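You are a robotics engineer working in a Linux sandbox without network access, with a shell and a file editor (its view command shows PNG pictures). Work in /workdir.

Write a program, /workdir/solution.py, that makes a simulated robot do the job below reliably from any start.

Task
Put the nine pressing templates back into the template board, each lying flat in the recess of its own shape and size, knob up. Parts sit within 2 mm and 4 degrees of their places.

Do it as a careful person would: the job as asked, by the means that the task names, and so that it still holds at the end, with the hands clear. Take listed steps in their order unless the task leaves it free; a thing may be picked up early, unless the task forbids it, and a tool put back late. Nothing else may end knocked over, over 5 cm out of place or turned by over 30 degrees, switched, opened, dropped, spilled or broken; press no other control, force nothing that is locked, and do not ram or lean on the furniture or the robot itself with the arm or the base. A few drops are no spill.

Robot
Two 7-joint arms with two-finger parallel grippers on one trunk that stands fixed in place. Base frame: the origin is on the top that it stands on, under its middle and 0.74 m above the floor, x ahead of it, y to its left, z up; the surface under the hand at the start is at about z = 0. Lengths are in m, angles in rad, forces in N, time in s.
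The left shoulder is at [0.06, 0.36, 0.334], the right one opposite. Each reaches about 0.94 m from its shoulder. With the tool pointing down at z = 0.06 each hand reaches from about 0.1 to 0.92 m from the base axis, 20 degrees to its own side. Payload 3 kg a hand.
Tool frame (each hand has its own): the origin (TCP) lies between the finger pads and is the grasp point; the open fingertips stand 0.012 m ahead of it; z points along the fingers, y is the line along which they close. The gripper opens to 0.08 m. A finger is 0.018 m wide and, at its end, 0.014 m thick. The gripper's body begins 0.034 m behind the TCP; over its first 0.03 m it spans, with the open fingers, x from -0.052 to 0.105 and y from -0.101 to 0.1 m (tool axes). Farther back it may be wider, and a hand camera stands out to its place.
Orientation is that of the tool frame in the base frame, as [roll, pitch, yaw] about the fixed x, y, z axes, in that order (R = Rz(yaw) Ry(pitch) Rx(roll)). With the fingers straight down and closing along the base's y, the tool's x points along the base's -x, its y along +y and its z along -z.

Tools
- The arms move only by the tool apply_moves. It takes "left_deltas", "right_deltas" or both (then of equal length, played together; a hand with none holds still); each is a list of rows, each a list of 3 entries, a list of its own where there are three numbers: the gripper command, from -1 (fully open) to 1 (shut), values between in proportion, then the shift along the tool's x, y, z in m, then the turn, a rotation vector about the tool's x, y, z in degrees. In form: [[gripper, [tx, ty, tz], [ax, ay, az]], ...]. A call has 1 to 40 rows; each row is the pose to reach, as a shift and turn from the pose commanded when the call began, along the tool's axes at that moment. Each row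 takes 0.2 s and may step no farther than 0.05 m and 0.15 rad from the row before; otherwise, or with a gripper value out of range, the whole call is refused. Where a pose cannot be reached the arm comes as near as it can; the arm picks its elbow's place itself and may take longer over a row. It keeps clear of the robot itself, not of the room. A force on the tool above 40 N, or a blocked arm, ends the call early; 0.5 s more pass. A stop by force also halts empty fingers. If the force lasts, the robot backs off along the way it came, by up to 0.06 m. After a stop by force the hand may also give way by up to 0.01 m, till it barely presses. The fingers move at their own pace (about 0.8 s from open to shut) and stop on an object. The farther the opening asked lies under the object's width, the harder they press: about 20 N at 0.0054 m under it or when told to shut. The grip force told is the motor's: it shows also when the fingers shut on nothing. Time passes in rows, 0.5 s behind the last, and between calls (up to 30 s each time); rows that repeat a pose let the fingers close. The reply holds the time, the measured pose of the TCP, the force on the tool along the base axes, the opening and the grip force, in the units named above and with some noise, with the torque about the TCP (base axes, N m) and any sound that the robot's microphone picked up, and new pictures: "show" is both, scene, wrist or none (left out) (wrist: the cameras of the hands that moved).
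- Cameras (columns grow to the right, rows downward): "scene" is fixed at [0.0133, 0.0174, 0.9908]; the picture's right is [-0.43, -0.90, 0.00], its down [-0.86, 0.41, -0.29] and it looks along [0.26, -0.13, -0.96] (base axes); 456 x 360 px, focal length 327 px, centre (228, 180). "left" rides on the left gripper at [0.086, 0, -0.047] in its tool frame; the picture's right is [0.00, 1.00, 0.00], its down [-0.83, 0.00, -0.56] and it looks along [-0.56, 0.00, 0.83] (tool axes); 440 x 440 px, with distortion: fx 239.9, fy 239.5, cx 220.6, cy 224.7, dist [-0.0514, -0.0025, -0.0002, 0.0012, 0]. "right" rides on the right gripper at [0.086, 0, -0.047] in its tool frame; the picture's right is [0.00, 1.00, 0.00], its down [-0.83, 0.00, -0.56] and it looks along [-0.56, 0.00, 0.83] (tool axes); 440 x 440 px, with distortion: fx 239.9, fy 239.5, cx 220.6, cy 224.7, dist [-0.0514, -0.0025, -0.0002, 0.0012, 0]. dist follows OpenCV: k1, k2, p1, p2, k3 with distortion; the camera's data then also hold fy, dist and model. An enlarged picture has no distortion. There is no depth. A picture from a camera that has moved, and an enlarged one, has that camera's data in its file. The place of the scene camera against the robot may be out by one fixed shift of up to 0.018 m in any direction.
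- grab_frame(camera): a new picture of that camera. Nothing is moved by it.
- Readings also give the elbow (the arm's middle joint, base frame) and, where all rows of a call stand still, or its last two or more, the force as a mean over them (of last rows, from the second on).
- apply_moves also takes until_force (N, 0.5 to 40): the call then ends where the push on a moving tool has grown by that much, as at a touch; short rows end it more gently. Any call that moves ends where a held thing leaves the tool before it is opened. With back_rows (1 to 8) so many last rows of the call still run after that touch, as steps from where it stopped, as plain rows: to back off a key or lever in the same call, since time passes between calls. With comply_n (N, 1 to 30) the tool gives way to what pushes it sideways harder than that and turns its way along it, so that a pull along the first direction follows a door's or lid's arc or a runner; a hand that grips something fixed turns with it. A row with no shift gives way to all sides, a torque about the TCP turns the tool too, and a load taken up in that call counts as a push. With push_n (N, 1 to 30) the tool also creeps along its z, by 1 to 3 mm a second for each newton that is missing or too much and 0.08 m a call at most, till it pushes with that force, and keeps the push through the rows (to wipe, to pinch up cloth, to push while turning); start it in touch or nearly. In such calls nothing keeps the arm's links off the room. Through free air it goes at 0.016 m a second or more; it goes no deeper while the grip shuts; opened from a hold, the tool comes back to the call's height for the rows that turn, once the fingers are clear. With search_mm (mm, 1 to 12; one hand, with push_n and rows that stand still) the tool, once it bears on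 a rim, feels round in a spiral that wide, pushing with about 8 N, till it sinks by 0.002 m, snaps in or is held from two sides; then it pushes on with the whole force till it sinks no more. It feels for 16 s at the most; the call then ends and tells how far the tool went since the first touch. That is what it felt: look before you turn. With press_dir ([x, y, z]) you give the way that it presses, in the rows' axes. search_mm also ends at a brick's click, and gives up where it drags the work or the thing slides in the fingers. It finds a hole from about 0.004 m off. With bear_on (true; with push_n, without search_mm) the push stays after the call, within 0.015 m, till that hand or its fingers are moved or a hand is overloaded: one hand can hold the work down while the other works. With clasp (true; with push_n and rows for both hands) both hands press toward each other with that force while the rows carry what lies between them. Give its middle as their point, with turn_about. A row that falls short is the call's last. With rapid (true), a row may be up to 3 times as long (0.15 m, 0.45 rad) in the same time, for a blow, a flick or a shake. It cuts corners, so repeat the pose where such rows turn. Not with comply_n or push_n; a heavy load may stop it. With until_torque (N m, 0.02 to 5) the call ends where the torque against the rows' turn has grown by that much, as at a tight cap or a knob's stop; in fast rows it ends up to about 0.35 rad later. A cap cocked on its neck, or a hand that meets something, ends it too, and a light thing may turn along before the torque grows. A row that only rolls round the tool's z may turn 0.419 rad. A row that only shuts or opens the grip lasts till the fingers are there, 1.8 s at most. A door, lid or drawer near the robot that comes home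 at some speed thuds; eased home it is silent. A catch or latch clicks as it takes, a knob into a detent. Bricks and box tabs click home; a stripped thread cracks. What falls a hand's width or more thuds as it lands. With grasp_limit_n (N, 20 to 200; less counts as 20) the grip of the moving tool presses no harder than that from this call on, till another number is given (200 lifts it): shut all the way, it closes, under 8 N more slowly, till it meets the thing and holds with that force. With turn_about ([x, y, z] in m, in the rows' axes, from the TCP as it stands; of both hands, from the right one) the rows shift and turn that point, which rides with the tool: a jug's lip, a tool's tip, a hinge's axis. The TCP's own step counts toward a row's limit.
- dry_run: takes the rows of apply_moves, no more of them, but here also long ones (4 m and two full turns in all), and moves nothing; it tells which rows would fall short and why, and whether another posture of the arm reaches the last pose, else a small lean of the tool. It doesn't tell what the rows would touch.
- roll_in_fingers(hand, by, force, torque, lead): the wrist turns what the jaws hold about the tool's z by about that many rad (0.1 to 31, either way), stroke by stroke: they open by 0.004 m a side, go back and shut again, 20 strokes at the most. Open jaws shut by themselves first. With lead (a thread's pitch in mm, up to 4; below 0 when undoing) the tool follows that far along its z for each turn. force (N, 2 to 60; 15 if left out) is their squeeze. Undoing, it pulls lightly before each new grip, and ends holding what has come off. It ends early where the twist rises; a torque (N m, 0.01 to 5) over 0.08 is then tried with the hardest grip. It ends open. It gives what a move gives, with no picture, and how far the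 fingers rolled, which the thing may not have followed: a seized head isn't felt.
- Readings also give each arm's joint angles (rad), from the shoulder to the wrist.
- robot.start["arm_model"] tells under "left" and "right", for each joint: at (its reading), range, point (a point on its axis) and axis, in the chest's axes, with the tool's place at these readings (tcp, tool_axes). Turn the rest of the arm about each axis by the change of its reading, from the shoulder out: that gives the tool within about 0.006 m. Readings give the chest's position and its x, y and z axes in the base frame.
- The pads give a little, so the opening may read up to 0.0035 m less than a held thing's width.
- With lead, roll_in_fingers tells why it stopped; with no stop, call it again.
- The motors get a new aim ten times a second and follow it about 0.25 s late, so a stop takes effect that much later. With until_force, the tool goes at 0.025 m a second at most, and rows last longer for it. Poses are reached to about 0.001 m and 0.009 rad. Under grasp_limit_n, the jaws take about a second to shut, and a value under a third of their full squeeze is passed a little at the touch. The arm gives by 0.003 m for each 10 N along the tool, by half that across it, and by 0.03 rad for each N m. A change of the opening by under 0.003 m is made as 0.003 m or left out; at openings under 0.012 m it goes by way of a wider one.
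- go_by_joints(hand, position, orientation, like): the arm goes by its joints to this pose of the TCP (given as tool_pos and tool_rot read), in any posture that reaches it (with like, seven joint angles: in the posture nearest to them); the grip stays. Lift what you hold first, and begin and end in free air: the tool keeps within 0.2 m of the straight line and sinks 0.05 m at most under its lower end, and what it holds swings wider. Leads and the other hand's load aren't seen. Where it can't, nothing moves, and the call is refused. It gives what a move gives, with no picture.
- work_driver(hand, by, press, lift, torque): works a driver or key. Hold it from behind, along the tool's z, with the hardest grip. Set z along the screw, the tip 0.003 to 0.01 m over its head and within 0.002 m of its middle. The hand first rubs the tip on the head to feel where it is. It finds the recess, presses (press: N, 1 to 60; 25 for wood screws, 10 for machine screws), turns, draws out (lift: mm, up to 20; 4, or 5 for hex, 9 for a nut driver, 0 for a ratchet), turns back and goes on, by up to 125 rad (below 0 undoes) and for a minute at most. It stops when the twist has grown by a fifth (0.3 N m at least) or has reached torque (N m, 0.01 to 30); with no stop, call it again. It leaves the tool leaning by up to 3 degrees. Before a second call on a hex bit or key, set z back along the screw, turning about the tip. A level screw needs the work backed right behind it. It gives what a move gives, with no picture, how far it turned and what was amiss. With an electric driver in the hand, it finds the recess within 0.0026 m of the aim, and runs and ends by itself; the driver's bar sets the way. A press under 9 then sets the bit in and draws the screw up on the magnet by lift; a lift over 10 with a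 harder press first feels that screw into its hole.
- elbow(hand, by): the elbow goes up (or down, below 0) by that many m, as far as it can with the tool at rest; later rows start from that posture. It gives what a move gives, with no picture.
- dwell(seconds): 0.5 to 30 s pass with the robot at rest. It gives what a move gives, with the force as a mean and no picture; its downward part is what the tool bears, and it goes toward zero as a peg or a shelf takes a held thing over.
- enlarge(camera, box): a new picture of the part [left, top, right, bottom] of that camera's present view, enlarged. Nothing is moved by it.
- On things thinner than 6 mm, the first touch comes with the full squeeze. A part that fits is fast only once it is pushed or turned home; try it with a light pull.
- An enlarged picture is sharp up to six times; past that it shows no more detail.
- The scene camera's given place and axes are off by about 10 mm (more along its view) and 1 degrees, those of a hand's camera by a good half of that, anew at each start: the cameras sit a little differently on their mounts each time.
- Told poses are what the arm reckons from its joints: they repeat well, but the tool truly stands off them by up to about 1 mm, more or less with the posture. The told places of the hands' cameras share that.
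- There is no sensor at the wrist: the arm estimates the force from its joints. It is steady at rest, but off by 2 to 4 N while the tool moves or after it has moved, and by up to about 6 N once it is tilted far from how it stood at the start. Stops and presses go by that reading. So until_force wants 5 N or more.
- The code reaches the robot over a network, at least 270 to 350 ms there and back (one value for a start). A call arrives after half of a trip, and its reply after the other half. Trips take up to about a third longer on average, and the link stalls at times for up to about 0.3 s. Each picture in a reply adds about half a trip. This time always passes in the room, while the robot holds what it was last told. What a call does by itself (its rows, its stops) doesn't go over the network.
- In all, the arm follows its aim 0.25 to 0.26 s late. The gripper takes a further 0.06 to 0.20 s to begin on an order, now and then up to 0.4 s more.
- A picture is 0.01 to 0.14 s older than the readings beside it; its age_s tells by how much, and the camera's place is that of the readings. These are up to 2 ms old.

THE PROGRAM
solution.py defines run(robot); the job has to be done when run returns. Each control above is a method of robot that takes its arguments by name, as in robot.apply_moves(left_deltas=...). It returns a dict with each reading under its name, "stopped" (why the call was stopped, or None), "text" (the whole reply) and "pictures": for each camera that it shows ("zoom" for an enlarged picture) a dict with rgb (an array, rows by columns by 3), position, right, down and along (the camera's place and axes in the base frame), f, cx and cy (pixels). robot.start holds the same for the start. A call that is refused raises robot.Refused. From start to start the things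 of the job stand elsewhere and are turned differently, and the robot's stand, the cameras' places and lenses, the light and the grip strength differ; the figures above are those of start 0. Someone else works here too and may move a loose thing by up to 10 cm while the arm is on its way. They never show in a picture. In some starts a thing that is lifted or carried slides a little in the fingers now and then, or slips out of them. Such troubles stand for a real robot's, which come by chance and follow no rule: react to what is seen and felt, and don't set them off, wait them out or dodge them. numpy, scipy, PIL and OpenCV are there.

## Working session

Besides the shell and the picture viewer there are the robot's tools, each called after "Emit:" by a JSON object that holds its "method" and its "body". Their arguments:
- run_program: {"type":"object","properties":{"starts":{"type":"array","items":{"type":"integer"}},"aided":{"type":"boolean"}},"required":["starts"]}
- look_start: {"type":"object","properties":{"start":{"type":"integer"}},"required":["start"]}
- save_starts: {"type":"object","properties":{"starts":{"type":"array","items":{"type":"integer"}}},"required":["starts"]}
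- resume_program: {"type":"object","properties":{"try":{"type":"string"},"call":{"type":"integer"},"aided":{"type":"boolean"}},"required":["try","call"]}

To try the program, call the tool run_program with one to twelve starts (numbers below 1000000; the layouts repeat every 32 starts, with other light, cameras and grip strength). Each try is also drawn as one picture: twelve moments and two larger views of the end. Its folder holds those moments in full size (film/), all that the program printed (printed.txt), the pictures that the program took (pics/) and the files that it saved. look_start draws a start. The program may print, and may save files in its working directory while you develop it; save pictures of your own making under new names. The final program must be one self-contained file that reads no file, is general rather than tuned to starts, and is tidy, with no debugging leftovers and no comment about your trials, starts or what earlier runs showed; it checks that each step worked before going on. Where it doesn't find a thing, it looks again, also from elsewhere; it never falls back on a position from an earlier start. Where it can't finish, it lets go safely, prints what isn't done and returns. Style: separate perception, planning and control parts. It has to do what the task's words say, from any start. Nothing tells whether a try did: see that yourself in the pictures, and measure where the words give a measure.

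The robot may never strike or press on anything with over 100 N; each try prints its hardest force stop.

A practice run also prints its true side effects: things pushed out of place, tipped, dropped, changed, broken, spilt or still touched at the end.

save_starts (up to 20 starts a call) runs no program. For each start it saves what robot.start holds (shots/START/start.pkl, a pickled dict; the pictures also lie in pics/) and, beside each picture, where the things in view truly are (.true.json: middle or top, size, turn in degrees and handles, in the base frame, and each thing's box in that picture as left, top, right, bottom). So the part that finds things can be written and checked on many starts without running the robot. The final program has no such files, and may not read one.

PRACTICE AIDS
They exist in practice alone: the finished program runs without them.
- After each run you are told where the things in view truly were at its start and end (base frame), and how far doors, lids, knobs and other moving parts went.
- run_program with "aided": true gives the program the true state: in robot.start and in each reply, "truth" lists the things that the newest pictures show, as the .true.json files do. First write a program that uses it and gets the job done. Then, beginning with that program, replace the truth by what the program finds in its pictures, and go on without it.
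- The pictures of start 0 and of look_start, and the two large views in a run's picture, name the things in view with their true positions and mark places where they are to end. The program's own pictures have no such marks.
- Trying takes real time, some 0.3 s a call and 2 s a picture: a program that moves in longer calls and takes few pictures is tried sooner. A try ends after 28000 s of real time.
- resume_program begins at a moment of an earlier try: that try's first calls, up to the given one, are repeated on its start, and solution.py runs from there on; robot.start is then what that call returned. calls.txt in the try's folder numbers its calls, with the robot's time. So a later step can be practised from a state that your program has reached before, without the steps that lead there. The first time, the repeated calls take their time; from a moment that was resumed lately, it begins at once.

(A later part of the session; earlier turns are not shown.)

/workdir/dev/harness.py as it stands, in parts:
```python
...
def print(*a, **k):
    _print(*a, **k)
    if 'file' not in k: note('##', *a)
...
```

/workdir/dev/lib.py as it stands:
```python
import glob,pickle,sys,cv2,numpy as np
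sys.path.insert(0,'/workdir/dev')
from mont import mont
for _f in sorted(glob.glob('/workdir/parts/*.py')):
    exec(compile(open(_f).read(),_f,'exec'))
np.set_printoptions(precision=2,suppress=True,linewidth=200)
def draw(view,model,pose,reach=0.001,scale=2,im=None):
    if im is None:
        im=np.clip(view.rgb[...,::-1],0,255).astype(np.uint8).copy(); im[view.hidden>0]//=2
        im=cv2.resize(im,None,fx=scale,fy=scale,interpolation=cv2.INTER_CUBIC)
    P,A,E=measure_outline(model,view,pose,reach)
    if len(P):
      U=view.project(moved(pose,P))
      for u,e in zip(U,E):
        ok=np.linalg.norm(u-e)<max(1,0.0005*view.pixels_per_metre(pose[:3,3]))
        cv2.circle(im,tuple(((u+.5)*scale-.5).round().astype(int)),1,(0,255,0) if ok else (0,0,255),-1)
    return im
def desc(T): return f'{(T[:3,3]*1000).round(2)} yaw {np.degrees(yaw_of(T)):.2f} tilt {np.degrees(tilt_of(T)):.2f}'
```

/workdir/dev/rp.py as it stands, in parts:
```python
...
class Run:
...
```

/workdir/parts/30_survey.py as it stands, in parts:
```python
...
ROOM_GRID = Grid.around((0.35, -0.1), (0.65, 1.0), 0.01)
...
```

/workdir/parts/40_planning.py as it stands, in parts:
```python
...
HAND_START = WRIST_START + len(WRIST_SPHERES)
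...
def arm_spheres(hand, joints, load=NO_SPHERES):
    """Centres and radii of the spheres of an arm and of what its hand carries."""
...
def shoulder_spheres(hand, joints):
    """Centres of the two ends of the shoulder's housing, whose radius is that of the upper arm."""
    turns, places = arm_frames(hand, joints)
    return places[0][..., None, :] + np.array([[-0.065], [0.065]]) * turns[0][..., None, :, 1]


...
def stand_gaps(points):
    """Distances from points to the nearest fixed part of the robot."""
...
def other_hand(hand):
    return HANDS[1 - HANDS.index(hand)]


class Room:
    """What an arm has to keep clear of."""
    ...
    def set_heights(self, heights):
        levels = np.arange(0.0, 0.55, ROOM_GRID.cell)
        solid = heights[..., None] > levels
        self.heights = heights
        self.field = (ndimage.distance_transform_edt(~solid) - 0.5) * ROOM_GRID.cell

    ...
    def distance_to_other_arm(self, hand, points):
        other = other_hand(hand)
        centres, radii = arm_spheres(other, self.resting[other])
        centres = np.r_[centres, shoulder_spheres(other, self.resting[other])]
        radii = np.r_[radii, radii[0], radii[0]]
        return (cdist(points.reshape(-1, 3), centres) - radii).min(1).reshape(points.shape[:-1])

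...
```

Emit:
{"method": "run_program", "body": {"starts": [0,6,24], "aided": true}}

```text
start 0: the program ran to its end; ended at 596 s after 357 calls; force stops 0; side effects: none; picture: runs/015_start0/film.png
truly, at the start (base frame, m): template board middle [0.4, -0.115, 0.01], turned -90.0 degrees; cuff template middle [0.354, -0.315, 0.012], turned -165.0 degrees; placket template middle [0.245, -0.125, 0.012], turned 82.0 degrees; flap template middle [0.206, -0.008, 0.012], turned -30.0 degrees; red collar template middle [0.258, -0.39, 0.012], turned 43.0 degrees; round pocket template middle [0.102, 0.039, 0.012], turned 98.0 degrees; green collar template middle [0.197, 0.103, 0.012], turned 108.0 degrees; small pocket template middle [0.167, -0.143, 0.012], turned -160.0 degrees; medium pocket template middle [0.556, 0.099, 0.012], turned -55.0 degrees; large pocket template middle [0.381, -0.401, 0.012], turned 159.0 degrees; brass punch middle [0.498, -0.5, 0.038], turned -90.0 degrees; black punch middle [0.498, -0.55, 0.038], turned -90.0 degrees; black die middle [0.446, -0.5, 0.024], turned -90.0 degrees; punch block middle [0.472, -0.525, 0.012], turned -90.0 degrees; brass die middle [0.446, -0.55, 0.024], turned -90.0 degrees; template leaflet middle [0.64, -0.163, 0.133], turned -90.0 degrees
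truly, at the end (base frame, m): template board middle [0.4, -0.115, 0.01], turned -90.0 degrees; cuff template middle [0.326, -0.026, 0.026], turned -90.0 degrees; placket template middle [0.327, -0.115, 0.026], turned -90.0 degrees; flap template middle [0.325, -0.203, 0.026], turned -90.0 degrees; red collar template middle [0.399, -0.029, 0.026], turned -90.0 degrees; round pocket template middle [0.4, -0.115, 0.026], turned -89.0 degrees; green collar template middle [0.398, -0.202, 0.026], turned -90.0 degrees; small pocket template middle [0.473, -0.027, 0.026], turned -90.0 degrees; medium pocket template middle [0.474, -0.115, 0.026], turned -90.0 degrees; large pocket template middle [0.474, -0.203, 0.026], turned -90.0 degrees; black punch middle [0.498, -0.55, 0.038], turned -90.0 degrees; brass punch middle [0.498, -0.5, 0.038], turned -90.0 degrees; brass die middle [0.446, -0.55, 0.024], turned -90.0 degrees; black die middle [0.446, -0.5, 0.024], turned -90.0 degrees; punch block middle [0.472, -0.525, 0.012], turned -90.0 degrees; slug pan middle [0.345, -0.614, 0.007], turned -96.0 degrees
green collar: in its recess
large pocket: in its recess
cuff: in its recess
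flap: in its recess
medium pocket: in its recess
placket: in its recess
small pocket: it stayed 2.5 mm above its seat
small pocket: in its recess
red collar: in its recess
round pocket: in its recess
All templates are in their recesses.

start 6: the program ran to its end; ended at 957 s after 475 calls; force stops 0; side effects: none; picture: runs/015_start6/film.png
truly, at the start (base frame, m): template board middle [0.402, -0.417, 0.01], turned -92.0 degrees; cuff template middle [0.555, -0.685, 0.012], turned 47.0 degrees; flap template middle [0.212, -0.376, 0.012], turned -39.0 degrees; red collar template middle [0.13, -0.613, 0.012], turned 81.0 degrees; round pocket template middle [0.492, -0.174, 0.012], turned -133.0 degrees; green collar template middle [0.378, -0.172, 0.012], turned 133.0 degrees; small pocket template middle [0.294, -0.629, 0.012], turned 68.0 degrees; medium pocket template middle [0.285, -0.195, 0.012], turned 63.0 degrees; large pocket template middle [0.173, -0.487, 0.012], turned 132.0 degrees; cone cup middle [0.462, -0.073, 0.007], turned -90.0 degrees; cone cup middle [0.462, 0.015, 0.007], turned -90.0 degrees; felt pad middle [0.353, -0.059, 0.021], turned -90.0 degrees; felt pad middle [0.353, 0.009, 0.021], turned -90.0 degrees; cone stand leaflet middle [0.636, 0.16, 0.133], turned -90.0 degrees; pad peg board middle [0.327, -0.025, 0.013], turned -90.0 degrees; template leaflet middle [0.641, -0.415, 0.133], turned -90.0 degrees
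truly, at the end (base frame, m): template board middle [0.402, -0.417, 0.01], turned -92.0 degrees; cuff template middle [0.332, -0.326, 0.026], turned -92.0 degrees; placket template middle [0.42, -0.22, 0.012], turned -150.0 degrees; flap template middle [0.324, -0.501, 0.026], turned -92.0 degrees; red collar template middle [0.404, -0.33, 0.026], turned -93.0 degrees; round pocket template middle [0.402, -0.417, 0.026], turned -93.0 degrees; green collar template middle [0.397, -0.504, 0.026], turned -93.0 degrees; small pocket template middle [0.479, -0.332, 0.026], turned -92.0 degrees; medium pocket template middle [0.475, -0.419, 0.026], turned -92.0 degrees; large pocket template middle [0.473, -0.507, 0.026], turned -92.0 degrees
green collar: in its recess
small pocket: the fingers didn't close on the knob
small pocket: it doesn't lie where it was seen before
small pocket: in its recess
round pocket: in its recess
medium pocket: go_by_joints was refused: it found no way there; nothing moved
medium pocket: go_by_joints was refused: it found no way there; nothing moved
medium pocket: go_by_joints was refused: it found no way there; nothing moved
medium pocket: go_by_joints was refused: it found no way there; nothing moved
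medium pocket: go_by_joints was refused: it found no way there; nothing moved
medium pocket: in its recess
red collar: go_by_joints was refused: it found no way there; nothing moved
red collar: go_by_joints was refused: it found no way there; nothing moved
red collar: in its recess
cuff: in its recess
large pocket: go_by_joints was refused: it found no way there; nothing moved
large pocket: go_by_joints was refused: it found no way there; nothing moved
large pocket: in its recess
flap: go_by_joints was refused: it found no way there; nothing moved
flap: go_by_joints was refused: it found no way there; nothing moved
flap: go_by_joints was refused: it found no way there; nothing moved
flap: go_by_joints was refused: it found no way there; nothing moved
flap: go_by_joints was refused: it found no way there; nothing moved
flap: in its recess
placket: the hand can't go down from here
placket: the hand can't go down from here
placket: the hand can't go down from here
placket: the hand can't go down from here
placket: go_by_joints was refused: it found no way there; nothing moved
placket: go_by_joints was refused: it found no way there; nothing moved
placket: the hand can't go down from here
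placket: the hand can't go down from here
placket: no route was found
placket: no route was found
placket: the hand can't go down from here
placket: no route was found
placket: the hand can't go down from here
placket: go_by_joints was refused: it found no way there; nothing moved
placket: no route was found
placket: no route was found
placket: no route was found
placket: go_by_joints was refused: it found no way there; nothing moved
placket: no route was found
placket: the hand can't go down from here
placket: go_by_joints was refused: it found no way there; nothing moved
placket: go_by_joints was refused: it found no way there; nothing moved
placket: go_by_joints was refused: it found no way there; nothing moved
Not done: placket

start 24: the program ran to its end; ended at 891 s after 464 calls; force stops 0; side effects: none; picture: runs/015_start24/film.png
truly, at the start (base frame, m): template board middle [0.398, -0.136, 0.01], turned -88.0 degrees; cuff template middle [0.301, -0.36, 0.012], turned 67.0 degrees; placket template middle [0.151, -0.204, 0.012], turned 106.0 degrees; flap template middle [0.329, 0.058, 0.012], turned -126.0 degrees; red collar template middle [0.228, -0.216, 0.012], turned -98.0 degrees; round pocket template middle [0.408, 0.113, 0.012], turned 169.0 degrees; green collar template middle [0.217, 0.01, 0.012], turned -163.0 degrees; small pocket template middle [0.491, -0.332, 0.012], turned 134.0 degrees; medium pocket template middle [0.089, -0.003, 0.012], turned 88.0 degrees; large pocket template middle [0.191, -0.356, 0.012], turned 160.0 degrees; template leaflet middle [0.641, -0.115, 0.133], turned -90.0 degrees; brass punch middle [0.498, -0.5, 0.038], turned -90.0 degrees; black punch middle [0.498, -0.55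, 0.038], turned -90.0 degrees; black die middle [0.446, -0.5, 0.024], turned -90.0 degrees; brass die middle [0.446, -0.55, 0.024], turned -90.0 degrees; punch block middle [0.472, -0.525, 0.012], turned -90.0 degrees
truly, at the end (base frame, m): template board middle [0.398, -0.136, 0.01], turned -88.0 degrees; cuff template middle [0.322, -0.05, 0.026], turned -88.0 degrees; placket template middle [0.324, -0.139, 0.026], turned -88.0 degrees; flap template middle [0.326, -0.226, 0.026], turned -89.0 degrees; red collar template middle [0.395, -0.049, 0.026], turned -88.0 degrees; round pocket template middle [0.398, -0.136, 0.026], turned -88.0 degrees; green collar template middle [0.399, -0.223, 0.026], turned -89.0 degrees; small pocket template middle [0.47, -0.046, 0.026], turned -89.0 degrees; medium pocket template middle [0.472, -0.134, 0.026], turned -89.0 degrees; large pocket template middle [0.474, -0.222, 0.026], turned -89.0 degrees; black punch middle [0.498, -0.55, 0.038], turned -90.0 degrees; brass punch middle [0.498, -0.5, 0.038], turned -90.0 degrees; brass die middle [0.446, -0.55, 0.024], turned -90.0 degrees; black die middle [0.446, -0.5, 0.024], turned -90.0 degrees; punch block middle [0.472, -0.525, 0.012], turned -90.0 degrees; slug pan middle [0.345, -0.614, 0.007], turned -96.0 degrees
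green collar: in its recess
round pocket: in its recess
flap: in its recess
small pocket: in its recess
red collar: in its recess
cuff: in its recess
placket: the board isn't seen where it was
placket: in its recess
large pocket: go_by_joints was refused: it found no way there; nothing moved
large pocket: no route was found
large pocket: go_by_joints was refused: it found no way there; nothing moved
large pocket: the hand can't go down from here
large pocket: go_by_joints was refused: it found no way there; nothing moved
large pocket: no route was found
large pocket: the hand can't go down from here
large pocket: go_by_joints was refused: it found no way there; nothing moved
medium pocket: in its recess
large pocket: no route was found
large pocket: go_by_joints was refused: it found no way there; nothing moved
large pocket: the hand can't go down from here
large pocket: the hand can't go down from here
large pocket: no route was found
large pocket: the hand can't go down from here
large pocket: the hand can't go down from here
cuff: in its recess
large pocket: in its recess
All templates are in their recesses.
```

```bash
cd /workdir && sed -i 's#s.dir=glob.glob(f./workdir/runs/{int(n):03d}_\*.)\[0\]#n,_,k=str(n).partition("_");s.dir=glob.glob(f"/workdir/runs/{int(n):03d}_start{k or chr(42)}")[0]#' dev/rp.py && grep -n "s.dir" dev/rp.py | cut -c1-200; grep -E "DRY|REFUSED|posture|plan |##" runs/015_start24/notes.txt | cut -c1-330 | head -70
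```

```text
5:        n,_,k=str(n).partition("_");s.dir=glob.glob(f"/workdir/runs/{int(n):03d}_start{k or chr(42)}")[0];d=pickle.load(open(s.dir+'/log.pkl','rb'));s.log,s.events,s.pics,s.start=d['log'],d['events'
[118s c69 p21] plan medium pocket inf None lean 0.00 spot None (0.5s)
[118s c69 p21] plan green collar 0.4 right lean 0.00 spot None (0.7s)
[191s c95 p25] ## green collar: in its recess
[191s c95 p25] plan round pocket 0.8 right lean 0.00 spot None (1.0s)
[241s c123 p29] ## round pocket: in its recess
[241s c123 p29] plan flap 1.2 right lean 0.25 spot None (1.7s)
[280s c149 p33] ## flap: in its recess
[280s c149 p33] plan small pocket 2.2 right lean 0.00 spot None (1.2s)
[314s c171 p37] ## small pocket: in its recess
[314s c171 p37] plan red collar 1.4 left lean 0.00 spot None (2.3s)
[383s c211 p44] ## red collar: in its recess
[383s c211 p44] plan cuff 1.6 left lean 0.00 spot None (2.7s)
[430s c239 p48] ## cuff: in its recess
[430s c239 p48] plan placket 2.4 left lean 0.25 spot None (2.5s)
[481s c269 p53] ## placket: the board isn't seen where it was
[486s c272 p54] plan placket 0.8 right lean 0.00 spot None (0.5s)
[498s c277 p55] ## placket: in its recess
[498s c277 p55] plan large pocket 5.1 left lean 0.20 spot None (0.9s)
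[507s c281 p55] REFUSED go_by_joints it found no way there; nothing moved
[507s c281 p55] ## large pocket: go_by_joints was refused: it found no way there; nothing moved
[507s c281 p55] plan large pocket 6.5 left lean 0.20 spot None (2.6s)
[507s c281 p55] ## large pocket: no route was found
[507s c281 p55] plan large pocket 6.6 left lean 0.20 spot None (2.6s)
[507s c282 p55] REFUSED go_by_joints it found no way there; nothing moved
[507s c282 p55] ## large pocket: go_by_joints was refused: it found no way there; nothing moved
[507s c282 p55] plan large pocket 7.0 left lean 0.36 spot [257.6  54.1   0. ] y130.0 t0.0 (2.6s)
[523s c286 p56] DRY left hand would fall short: row 2 (row 2: the arm would meet the robot's body; short by 0.008 m and 0.0 rad; no clear posture reaches the last pose from here; it does with the tool turned by [-0.209, 0.157, 0.07] rad about the base axes)
[523s c286 p56] ## large pocket: the hand can't go down from here
[523s c286 p56] plan large pocket 6.8 left lean 0.20 spot None (2.8s)
[523s c287 p56] REFUSED go_by_joints it found no way there; nothing moved
[523s c287 p56] ## large pocket: go_by_joints was refused: it found no way there; nothing moved
[523s c287 p56] plan large pocket 7.5 left lean 0.20 spot None (2.8s)
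[523s c287 p56] ## large pocket: no route was found
[523s c287 p56] plan large pocket 7.5 left lean 0.36 spot [337.6  64.1   0. ] y160.0 t0.0 (2.8s)
[540s c292 p57] DRY left hand would fall short: row 2 (row 2: the arm would meet the robot's body; short by 0.007 m and 0.0 rad; no clear posture reaches the last pose from here; it does with the tool turned by [-0.244, 0.052, 0.087] rad about the base axes)
[540s c292 p57] ## large pocket: the hand can't go down from here
[540s c292 p57] plan large pocket 7.7 left lean 0.36 spot [337.6  64.1   0. ] y110.0 t0.0 (3.2s)
[546s c294 p57] REFUSED go_by_joints it found no way there; nothing moved
[546s c294 p57] ## large pocket: go_by_joints was refused: it found no way there; nothing moved
[546s c294 p57] plan medium pocket 9.1 right lean 0.50 spot [257.6  54.1   0. ] y110.0 t0.0 (4.0s)
[588s c314 p58] plan medium pocket 0.3 right lean 0.00 spot None (0.4s)
[626s c339 p62] ## medium pocket: in its recess
[640s c348 p65] plan large pocket 7.8 left lean 0.20 spot None (5.2s)
[652s c350 p65] ## large pocket: no route was found
[652s c350 p65] plan large pocket 7.8 left lean 0.50 spot [337.6  64.1   0. ] y60.0 t0.0 (4.2s)
[663s c352 p65] REFUSED go_by_joints it found no way there; nothing moved
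[663s c352 p65] ## large pocket: go_by_joints was refused: it found no way there; nothing moved
[663s c352 p65] plan large pocket 8.1 left lean 0.36 spot [257.6  54.1   0. ] y160.0 t0.0 (3.5s)
[676s c357 p66] DRY left hand would fall short: row 2 (row 2: the arm would meet the robot's body; short by 0.013 m and 0.0 rad; no clear posture reaches the last pose from here; it does with the tool turned by [-0.227, 0.087, 0.087] rad about the base axes)
[676s c357 p66] ## large pocket: the hand can't go down from here
[676s c357 p66] plan large pocket 8.3 left lean 0.50 spot [337.6  64.1   0. ] y50.0 t0.0 (3.6s)
[686s c362 p67] DRY left hand would fall short: row 1, 2 (row 1: the arm would meet the robot's body; short by 0.037 m and 0.0 rad; no clear posture reaches the last pose from here; it does with the tool turned by [-0.157, 0.471, -0.175] rad about the base axes)
[686s c362 p67] ## large pocket: the hand can't go down from here
[686s c362 p67] plan large pocket 8.5 left lean 0.36 spot [337.6  64.1   0. ] y160.0 t0.0 (4.8s)
[686s c362 p67] ## large pocket: no route was found
[686s c362 p67] plan large pocket 8.3 right lean 0.36 spot [257.6  54.1   0. ] y-140.0 t0.0 (5.4s)
[717s c370 p68] DRY right hand would fall short: row 2 (row 2: the arm would meet the robot's body; short by 0.015 m and 0.0 rad; no clear posture reaches the last pose from here; it does with the tool turned by [-0.227, 0.087, 0.087] rad about the base axes)
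[717s c370 p68] ## large pocket: the hand can't go down from here
[717s c370 p68] plan large pocket 8.5 right lean 0.36 spot [257.6  54.1   0. ] y160.0 t0.0 (4.5s)
[736s c377 p69] DRY right hand would fall short: row 2 (row 2: the arm would meet the robot's body; short by 0.017 m and 0.0 rad; no clear posture reaches the last pose from here; it does with the tool turned by [0.209, 0.122, -0.087] rad about the base axes)
[736s c377 p69] ## large pocket: the hand can't go down from here
[736s c377 p69] plan large pocket 8.7 left lean 0.50 spot [257.6  54.1   0. ] y140.0 t0.0 (4.2s)
[815s c420 p76] plan cuff 0.4 right lean 0.00 spot None (0.6s)
[829s c425 p77] ## cuff: in its recess
[829s c425 p77] plan large pocket 0.3 right lean 0.00 spot None (0.3s)
[875s c453 p81] ## large pocket: in its recess
[891s c464 p84] ## All templates are in their recesses.
```

View /workdir/runs/015_start24/film.png

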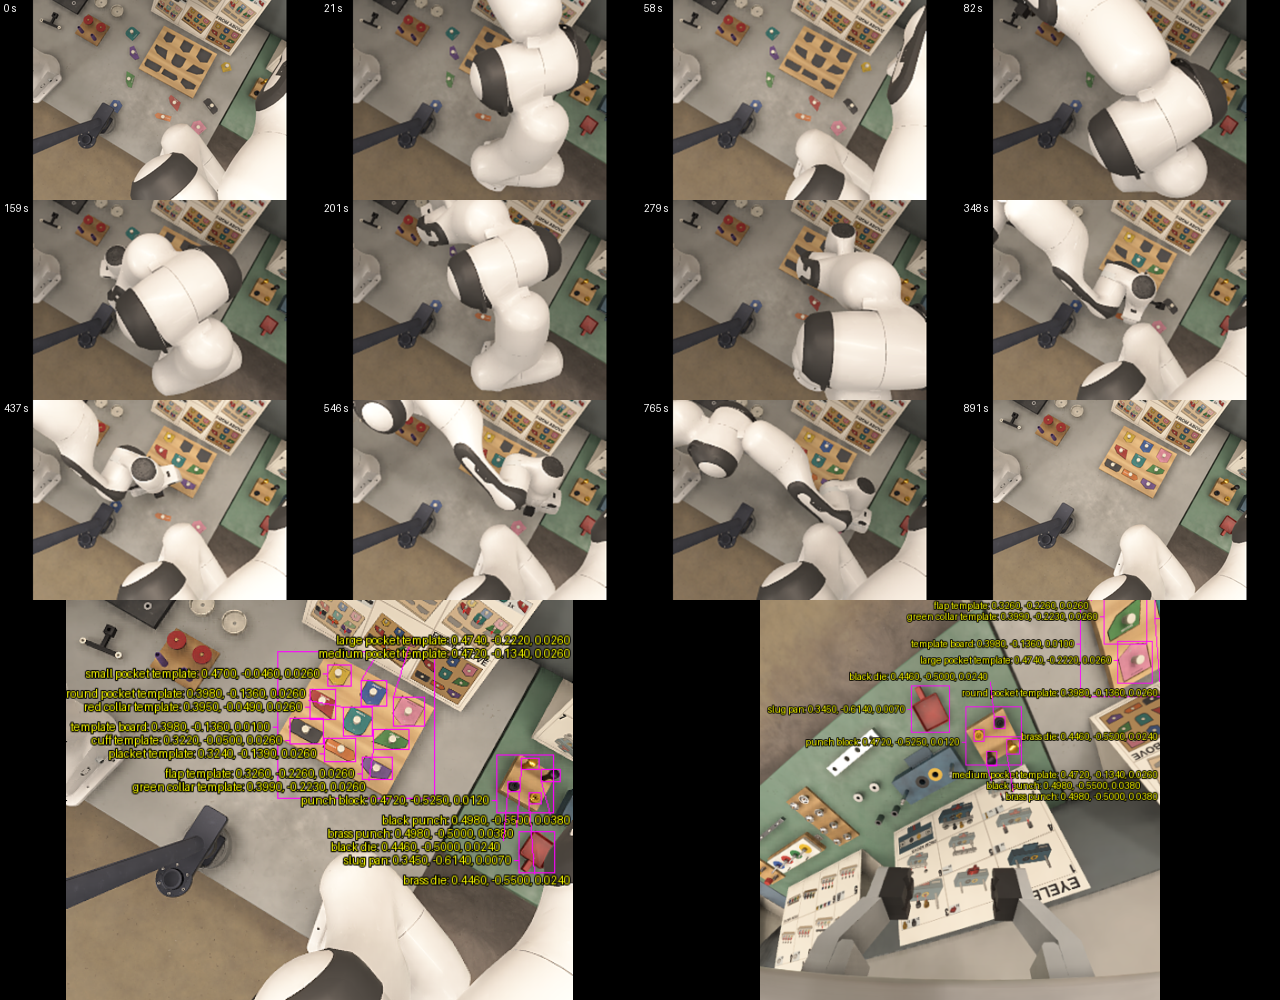

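```bash
cd /workdir && grep -E "DRY|REFUSED|posture|plan |## placket|## flap" runs/015_start6/notes.txt | cut -c1-250 | grep -v "go_by_joints was" | head -90
```

```text
[116s c69 p21] plan green collar 0.4 right lean 0.00 spot None (0.6s)
[170s c84 p23] posture off [-0.08  0.03  0.14  2.83 -0.03  0.28  0.26] [ 0.2   0.   -0.2  -0.    0.03  0.   -0.03]
[173s c85 p23] posture off [-0.44  0.01  0.03  2.83  0.    0.3   1.73] [ 0.35  0.   -0.35  0.    0.   -0.   -0.  ]
[190s c97 p25] plan small pocket 0.5 right lean 0.00 spot None (0.4s)
[200s c99 p25] posture off [-0.73  0.03 -0.13  2.86  0.02  0.24 -3.27] [ 0.29  0.   -0.28  0.    0.05 -0.   -0.04]
[213s c107 p26] plan small pocket 0.5 right lean 0.00 spot None (0.3s)
[218s c112 p28] plan small pocket 1.0 right lean 0.00 spot None (0.7s)
[263s c139 p32] plan round pocket 0.9 right lean 0.00 spot None (0.9s)
[302s c163 p36] plan medium pocket 2.1 right lean 0.00 spot None (1.4s)
[324s c177 p38] REFUSED go_by_joints it found no way there; nothing moved
[324s c178 p38] REFUSED go_by_joints it found no way there; nothing moved
[324s c179 p38] REFUSED go_by_joints it found no way there; nothing moved
[329s c181 p38] REFUSED go_by_joints it found no way there; nothing moved
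[329s c182 p38] REFUSED go_by_joints it found no way there; nothing moved
[355s c197 p40] plan red collar 2.3 right lean 0.00 spot None (1.9s)
[380s c211 p42] REFUSED go_by_joints it found no way there; nothing moved
[380s c212 p42] REFUSED go_by_joints it found no way there; nothing moved
[409s c228 p44] plan cuff 3.5 right lean 0.25 spot None (1.3s)
[469s c260 p49] plan large pocket 5.2 right lean 0.25 spot None (0.9s)
[497s c277 p51] REFUSED go_by_joints it found no way there; nothing moved
[500s c279 p51] REFUSED go_by_joints it found no way there; nothing moved
[521s c293 p53] plan flap 6.1 right lean 0.20 spot None (3.2s)
[551s c310 p55] REFUSED go_by_joints it found no way there; nothing moved
[551s c311 p55] REFUSED go_by_joints it found no way there; nothing moved
[551s c312 p55] REFUSED go_by_joints it found no way there; nothing moved
[551s c313 p55] REFUSED go_by_joints it found no way there; nothing moved
[551s c314 p55] REFUSED go_by_joints it found no way there; nothing moved
[579s c329 p57] ## flap: in its recess
[579s c329 p57] plan placket 3.9 left lean 0.20 spot None (1.2s)
[623s c353 p61] DRY left hand would fall short: row 2 (row 2: the arm would meet the robot's body; short by 0.015 m and 0.0 rad; no clear posture reaches the last pose from here; it does with the tool turned by [-0.244, -0.052, 0.052] rad about the b
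[623s c353 p61] ## placket: the hand can't go down from here
[623s c353 p61] plan placket 4.1 left lean 0.25 spot None (1.7s)
[634s c358 p62] DRY left hand would fall short: row 1, 2 (row 1: the arm would meet the robot's body; short by 0.04 m and 0.0 rad; no clear posture reaches the last pose from here; it does with the tool turned by [-0.506, 0.052, 0.14] rad about the b
[634s c358 p62] ## placket: the hand can't go down from here
[634s c358 p62] plan placket 4.5 left lean 0.20 spot None (1.5s)
[644s c363 p63] DRY left hand would fall short: row 2 (row 2: the arm would meet the robot's body; short by 0.017 m and 0.0 rad; no clear posture reaches the last pose from here; it does with the tool turned by [-0.244, -0.07, 0.052] rad about the ba
[644s c363 p63] ## placket: the hand can't go down from here
[644s c363 p63] plan placket 4.6 left lean 0.25 spot None (1.8s)
[654s c368 p64] DRY left hand would fall short: row 1, 2 (row 1: the arm would meet the robot's body; short by 0.041 m and 0.0 rad; no clear posture reaches the last pose from here; it does with the tool turned by [-0.506, 0.052, 0.122] rad about the
[654s c368 p64] ## placket: the hand can't go down from here
[654s c368 p64] plan placket 5.4 left lean 0.20 spot None (5.9s)
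[666s c371 p64] REFUSED go_by_joints it found no way there; nothing moved
[666s c371 p64] plan placket 5.5 left lean 0.25 spot None (6.1s)
[666s c372 p64] REFUSED go_by_joints it found no way there; nothing moved
[666s c372 p64] plan placket 5.7 left lean 0.20 spot None (5.7s)
[684s c377 p65] DRY left hand would fall short: row 2 (row 2: the arm would meet the robot's body; short by 0.011 m and 0.0 rad; no clear posture reaches the last pose from here; it does with the tool turned by [-0.262, -0.017, 0.052] rad about the b
[684s c377 p65] ## placket: the hand can't go down from here
[684s c377 p65] plan placket 5.7 left lean 0.20 spot None (4.8s)
[694s c382 p66] DRY left hand would fall short: row 2 (row 2: the arm would meet the robot's body; short by 0.014 m and 0.0 rad; no clear posture reaches the last pose from here; it does with the tool turned by [-0.262, 0.052, 0.035] rad about the ba
[694s c382 p66] ## placket: the hand can't go down from here
[712s c392 p69] plan placket 5.9 left lean 0.25 spot None (6.1s)
[712s c392 p69] ## placket: no route was found
[712s c392 p69] plan placket 6.0 left lean 0.20 spot None (6.5s)
[712s c392 p69] ## placket: no route was found
[712s c392 p69] plan placket 6.6 left lean 0.25 spot None (5.3s)
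[753s c398 p70] DRY left hand would fall short: row 1, 2 (row 1: the arm would meet the robot's body; short by 0.039 m and 0.0 rad; no clear posture reaches the last pose from here; it does with the tool turned by [-0.506, 0.052, 0.122] rad about the
[753s c398 p70] ## placket: the hand can't go down from here
[753s c398 p70] plan placket 6.8 left lean 0.20 spot None (5.9s)
[753s c398 p70] ## placket: no route was found
[753s c398 p70] plan placket 7.0 left lean 0.20 spot None (6.3s)
[778s c403 p71] DRY left hand would fall short: row 2 (row 2: the arm would meet the robot's body; short by 0.014 m and 0.0 rad; no clear posture reaches the last pose from here; it does with the tool turned by [-0.262, 0.052, 0.035] rad about the ba
[778s c403 p71] ## placket: the hand can't go down from here
[778s c403 p71] plan placket 7.0 left lean 0.20 spot None (5.7s)
[787s c405 p71] REFUSED go_by_joints it found no way there; nothing moved
[787s c405 p71] plan placket 7.2 left lean 0.20 spot None (5.8s)
[787s c405 p71] ## placket: no route was found
[787s c405 p71] plan placket 7.2 left lean 0.25 spot None (6.0s)
[787s c405 p71] ## placket: no route was found
[824s c414 p74] plan placket 7.5 left lean 0.25 spot None (3.5s)
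[824s c414 p74] ## placket: no route was found
[824s c414 p74] plan placket 7.6 left lean 0.20 spot None (3.6s)
[838s c416 p74] REFUSED go_by_joints it found no way there; nothing moved
[838s c416 p74] plan placket 8.2 left lean 0.20 spot None (3.9s)
[838s c416 p74] ## placket: no route was found
[838s c416 p74] plan placket 8.3 left lean 0.20 spot None (4.1s)
[853s c420 p75] DRY left hand would fall short: row 2 (row 2: the arm would meet the robot's body; short by 0.017 m and 0.0 rad; no clear posture reaches the last pose from here; it does with the tool turned by [-0.262, 0.052, 0.035] rad about the ba
[853s c420 p75] ## placket: the hand can't go down from here
[853s c420 p75] plan placket 8.4 left lean 0.36 spot [ 421.2 -216.6    0. ] y-150.0 t0.0 (3.4s)
[890s c439 p76] plan placket 2.1 right lean 0.00 spot None (1.5s)
[921s c455 p78] REFUSED go_by_joints it found no way there; nothing moved
[926s c458 p78] REFUSED go_by_joints it found no way there; nothing moved
[926s c459 p78] REFUSED go_by_joints it found no way there; nothing moved
```

```bash
cd /workdir/dev && cat > e17.py <<'EOF'
from rp import *
import re
def parts(hand,q,other):
    room=Room(); room.set_heights(np.zeros(ROOM_GRID.shape)); room.resting={other_hand(hand):other}
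    c,rad=arm_spheres(hand,q[None]); c=c[0]
    sg=stand_gaps(c)-rad; sg[:2]=9
    own=np.r_[shoulder_spheres(hand,q),c[:2]]
    to=np.linalg.norm(c[:,None]-own[None],axis=-1).min(1)-rad[0]-rad; to[:HAND_START]=9
    oa=room.distance_to_other_arm(hand,c)-rad
    return f'stand {sg.min()*1000:.0f}@{sg.argmin()-HAND_START} own {to.min()*1000:.0f}@{to.argmin()-HAND_START} other {oa.min()*1000:.0f}@{oa.argmin()-HAND_START}'
for n in sys.argv[1:]:
    r=Run(n); cur=r.start
    for i,(name,k,rep) in enumerate(r.log):
        if name=='go_by_joints':
            h=k['hand'];q0=np.array(cur[h+'_joint angles']);q=np.array(k['like']);o=np.array(cur[other_hand(h)+'_joint angles'])
            ref=isinstance(rep,str)
            g=Room.gaps
            txt=parts(h,q,o)
            m=min(map(int,re.findall(r'(-?\d+)@',txt)))
            if ref or m<45: print(n,i,h[0],'REF' if ref else 'ok ',txt,np.array(k['position']),q,'from',q0 if ref else '')
        if isinstance(rep,dict) and 'left_tool_pos' in rep: cur=rep
EOF
python3 e17.py 15_0 15_24 15_6 | cut -c1-220
```

```text
15_24 280 l REF stand 25@8 own 478@6 other 28@-4 [ 0.2  -0.35  0.09] [ 0.59  1.18  1.03  1.48 -0.95  0.96 -0.67] from [ 0.3   0.52  0.61  1.75 -0.58  1.16 -0.48]
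15_24 281 l REF stand 26@10 own 478@6 other 32@-4 [ 0.2  -0.35  0.09] [ 0.52  1.39  1.26  1.41 -1.19  1.16 -0.8 ] from [ 0.3   0.52  0.61  1.75 -0.58  1.16 -0.48]
15_24 282 l ok  stand 51@10 own 499@8 other 40@-4 [ 0.22 -0.35  0.09] [ 0.73  1.11  0.8   1.33 -0.43  1.01 -1.52] from 
15_24 286 l REF stand 27@8 own 474@0 other 19@-4 [ 0.2  -0.35  0.09] [ 0.72  1.01  0.79  1.52 -0.65  0.81 -0.8 ] from [ 0.72  1.11  0.81  1.33 -0.44  1.01 -1.51]
15_24 293 l REF stand 46@10 own 458@0 other 27@-4 [ 0.21 -0.34  0.09] [ 0.87  0.86  0.52  1.64 -0.07  0.6  -1.2 ] from [ 0.66  0.99  0.77  1.44 -0.35  0.94 -1.48]
15_24 351 l REF stand 40@5 own 431@0 other 35@-4 [ 0.21 -0.33  0.09] [0.86 0.8  0.49 1.78 0.25 0.4  1.83] from [0.19 0.11 0.24 2.06 0.07 0.89 0.96]
15_24 353 l ok  stand 50@18 own 496@8 other 29@-4 [ 0.22 -0.37  0.09] [ 0.97  1.2   0.63  0.94 -0.31  1.33 -2.1 ] from 
15_24 358 l ok  stand 38@16 own 423@0 other 61@14 [ 0.21 -0.32  0.09] [ 0.33  1.26  1.1   1.76 -1.18  0.57 -3.4 ] from 
15_6 176 r REF stand 133@-3 own 200@0 other 459@0 [ 0.43 -0.18  0.1 ] [ 1.    0.22 -0.75  2.67 -1.46 -0.12  0.33] from [ 1.54  0.39 -1.11  2.64 -2.29 -0.47  0.48]
15_6 177 r REF stand 135@-3 own 234@0 other 467@0 [ 0.44 -0.17  0.1 ] [ 0.59  0.2  -0.34  2.67 -1.27 -0.1   0.35] from [ 1.54  0.39 -1.11  2.64 -2.29 -0.47  0.48]
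15_6 178 r REF stand 138@-3 own 225@14 other 504@-10 [ 0.5  -0.25  0.15] [ 1.25  0.04 -1.07  2.66 -1.    0.18  0.18] from [ 1.54  0.39 -1.11  2.64 -2.29 -0.47  0.48]
15_6 180 r REF stand 153@-11 own 226@0 other 503@16 [ 0.5  -0.19  0.15] [-0.27  0.17  0.41  2.55 -1.48 -0.06  0.45] from [ 0.65  0.17 -0.29  2.4  -2.38 -0.46  0.5 ]
15_6 181 r REF stand 160@-11 own 265@0 other 463@0 [ 0.53 -0.12  0.23] [ 0.76  0.05 -0.47  2.45 -1.56 -0.04  0.21] from [ 0.65  0.17 -0.29  2.4  -2.38 -0.46  0.5 ]
15_6 210 r REF stand 124@-3 own 210@0 other 542@-13 [ 0.41 -0.61  0.16] [-0.27  0.01 -0.56  2.69 -1.44 -0.03  0.49] from [-0.56  0.27 -0.92  2.65 -2.54 -0.39 -0.29]
15_6 211 r REF stand 116@-3 own 214@0 other 542@-13 [ 0.39 -0.62  0.15] [-0.42  0.01 -0.46  2.73 -1.31 -0.04  0.48] from [-0.56  0.27 -0.92  2.65 -2.54 -0.39 -0.29]
15_6 276 r REF stand 121@-6 own 207@0 other 544@-13 [ 0.39 -0.65  0.14] [-0.27  0.1  -0.17  2.74  1.07 -0.22 -2.93] from [-0.81  0.06  0.28  2.71  2.49 -0.47 -3.48]
15_6 278 r REF stand 156@-6 own 262@0 other 547@-13 [ 0.47 -0.6   0.14] [-0.53  0.11  0.06  2.72  0.29 -0.1  -2.52] from [-0.69  0.09  0.2   2.7   1.44 -0.29 -3.05]
15_6 309 r REF stand 116@-3 own 190@0 other 545@-13 [ 0.48 -0.37  0.17] [ 0.4  -0.09 -0.65  2.72 -1.56  0.02 -1.28] from [ 1.01  0.02 -1.13  2.73 -2.84 -0.38 -0.1 ]
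15_6 310 r REF stand 120@-3 own 206@0 other 546@-13 [ 0.5  -0.42  0.2 ] [ 0.26 -0.15 -0.58  2.7  -1.53  0.12 -1.39] from [ 1.01  0.02 -1.13  2.73 -2.84 -0.38 -0.1 ]
15_6 311 r REF stand 110@-3 own 141@0 other 505@-10 [ 0.46 -0.37  0.13] [ 1.49  0.15 -1.68  2.75 -1.46 -0.02 -1.22] from [ 1.01  0.02 -1.13  2.73 -2.84 -0.38 -0.1 ]
15_6 312 r REF stand 123@-3 own 138@0 other 564@-13 [ 0.48 -0.33  0.2 ] [ 0.93 -0.26 -1.11  2.71 -1.96  0.12 -0.82] from [ 1.01  0.02 -1.13  2.73 -2.84 -0.38 -0.1 ]
15_6 313 r REF stand 109@-2 own 199@0 other 544@-13 [ 0.48 -0.4   0.17] [ 0.24 -0.11 -0.53  2.75 -1.47  0.07 -1.34] from [ 1.01  0.02 -1.13  2.73 -2.84 -0.38 -0.1 ]
15_6 349 l ok  stand 40@18 own 438@0 other 39@1 [ 0.18 -0.26  0.09] [ 0.84  0.67  0.53  1.91 -0.19  0.65 -1.5 ] from 
15_6 354 l ok  stand 29@6 own 455@14 other 39@-4 [ 0.18 -0.26  0.09] [ 0.66  0.81  0.74  1.81 -0.39  0.83  1.43] from 
15_6 359 l ok  stand 39@18 own 442@8 other 37@1 [ 0.18 -0.26  0.09] [ 0.4   1.02  1.04  1.86 -0.88  0.87 -1.07] from 
15_6 364 l ok  stand 29@6 own 451@14 other 41@6 [ 0.18 -0.26  0.09] [ 0.34  1.25  1.22  1.75 -1.02  1.13  1.75] from 
15_6 370 l REF stand 40@18 own 430@0 other 23@-4 [ 0.17 -0.25  0.09] [ 1.19  0.58  0.18  1.96  0.18  0.59 -1.55] from [ 0.67  0.74  0.64  1.82 -0.16  0.8  -0.04]
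15_6 371 l REF stand 26@5 own 447@0 other 19@-4 [ 0.18 -0.26  0.09] [1.02 0.64 0.33 1.87 0.08 0.72 1.3 ] from [ 0.67  0.74  0.64  1.82 -0.16  0.8  -0.04]
15_6 373 l ok  stand 34@16 own 443@8 other 34@1 [ 0.18 -0.26  0.09] [ 0.29  1.35  1.31  1.79 -1.21  1.18 -1.12] from 
15_6 378 l ok  stand 42@18 own 424@0 other 39@1 [ 0.18 -0.25  0.09] [ 0.63  0.74  0.74  1.97 -0.51  0.59 -0.92] from 
15_6 394 l ok  stand 29@6 own 456@14 other 41@6 [ 0.18 -0.26  0.09] [ 0.48  0.98  0.98  1.79 -0.69  0.93  1.6 ] from 
15_6 399 l ok  stand 41@18 own 429@6 other 38@1 [ 0.17 -0.25  0.09] [ 0.33  1.08  1.11  1.92 -1.05  0.85 -0.62] from 
15_6 404 l REF stand 24@16 own 454@0 other 32@0 [ 0.18 -0.26  0.09] [ 0.58  0.87  0.85  1.82 -0.59  0.85 -1.57] from [ 0.41  0.95  0.98  1.9  -0.91  0.67 -0.78]
15_6 405 l ok  stand 84@-4 own 504@0 other 44@-4 [ 0.36 -0.44  0.19] [ 0.93  1.15  0.68  0.87 -0.95  1.03 -3.  ] from 
15_6 415 l REF stand 42@18 own 422@0 other 20@-4 [ 0.17 -0.25  0.09] [ 1.38  0.55 -0.02  1.99  0.37  0.56 -1.5 ] from [ 1.    0.81 -0.01  1.47 -0.13  0.34 -2.25]
15_6 416 l ok  stand 42@18 own 422@0 other 40@1 [ 0.17 -0.25  0.09] [ 0.86  0.63  0.5   2.   -0.19  0.53 -1.12] from 
15_6 454 r REF stand 151@-11 own 164@0 other 495@-10 [ 0.45 -0.29  0.16] [ 1.13  0.27 -1.28  2.54 -1.98 -0.5  -2.35] from [ 0.63  0.18 -0.52  2.66 -0.99 -0.1  -2.91]
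15_6 457 r REF stand 152@-11 own 148@0 other 565@-13 [ 0.4  -0.47  0.14] [-1.21  0.24  1.19  2.56  2.21 -0.48 -1.8 ] from [-0.39  0.13  0.48  2.68  0.92 -0.15 -2.28]
15_6 458 r REF stand 164@-11 own 298@0 other 518@-10 [ 0.62 -0.38  0.32] [-0.39 -0.11  0.38  2.56  0.12 -0.07 -2.23] from [-0.39  0.13  0.48  2.68  0.92 -0.15 -2.28]
```

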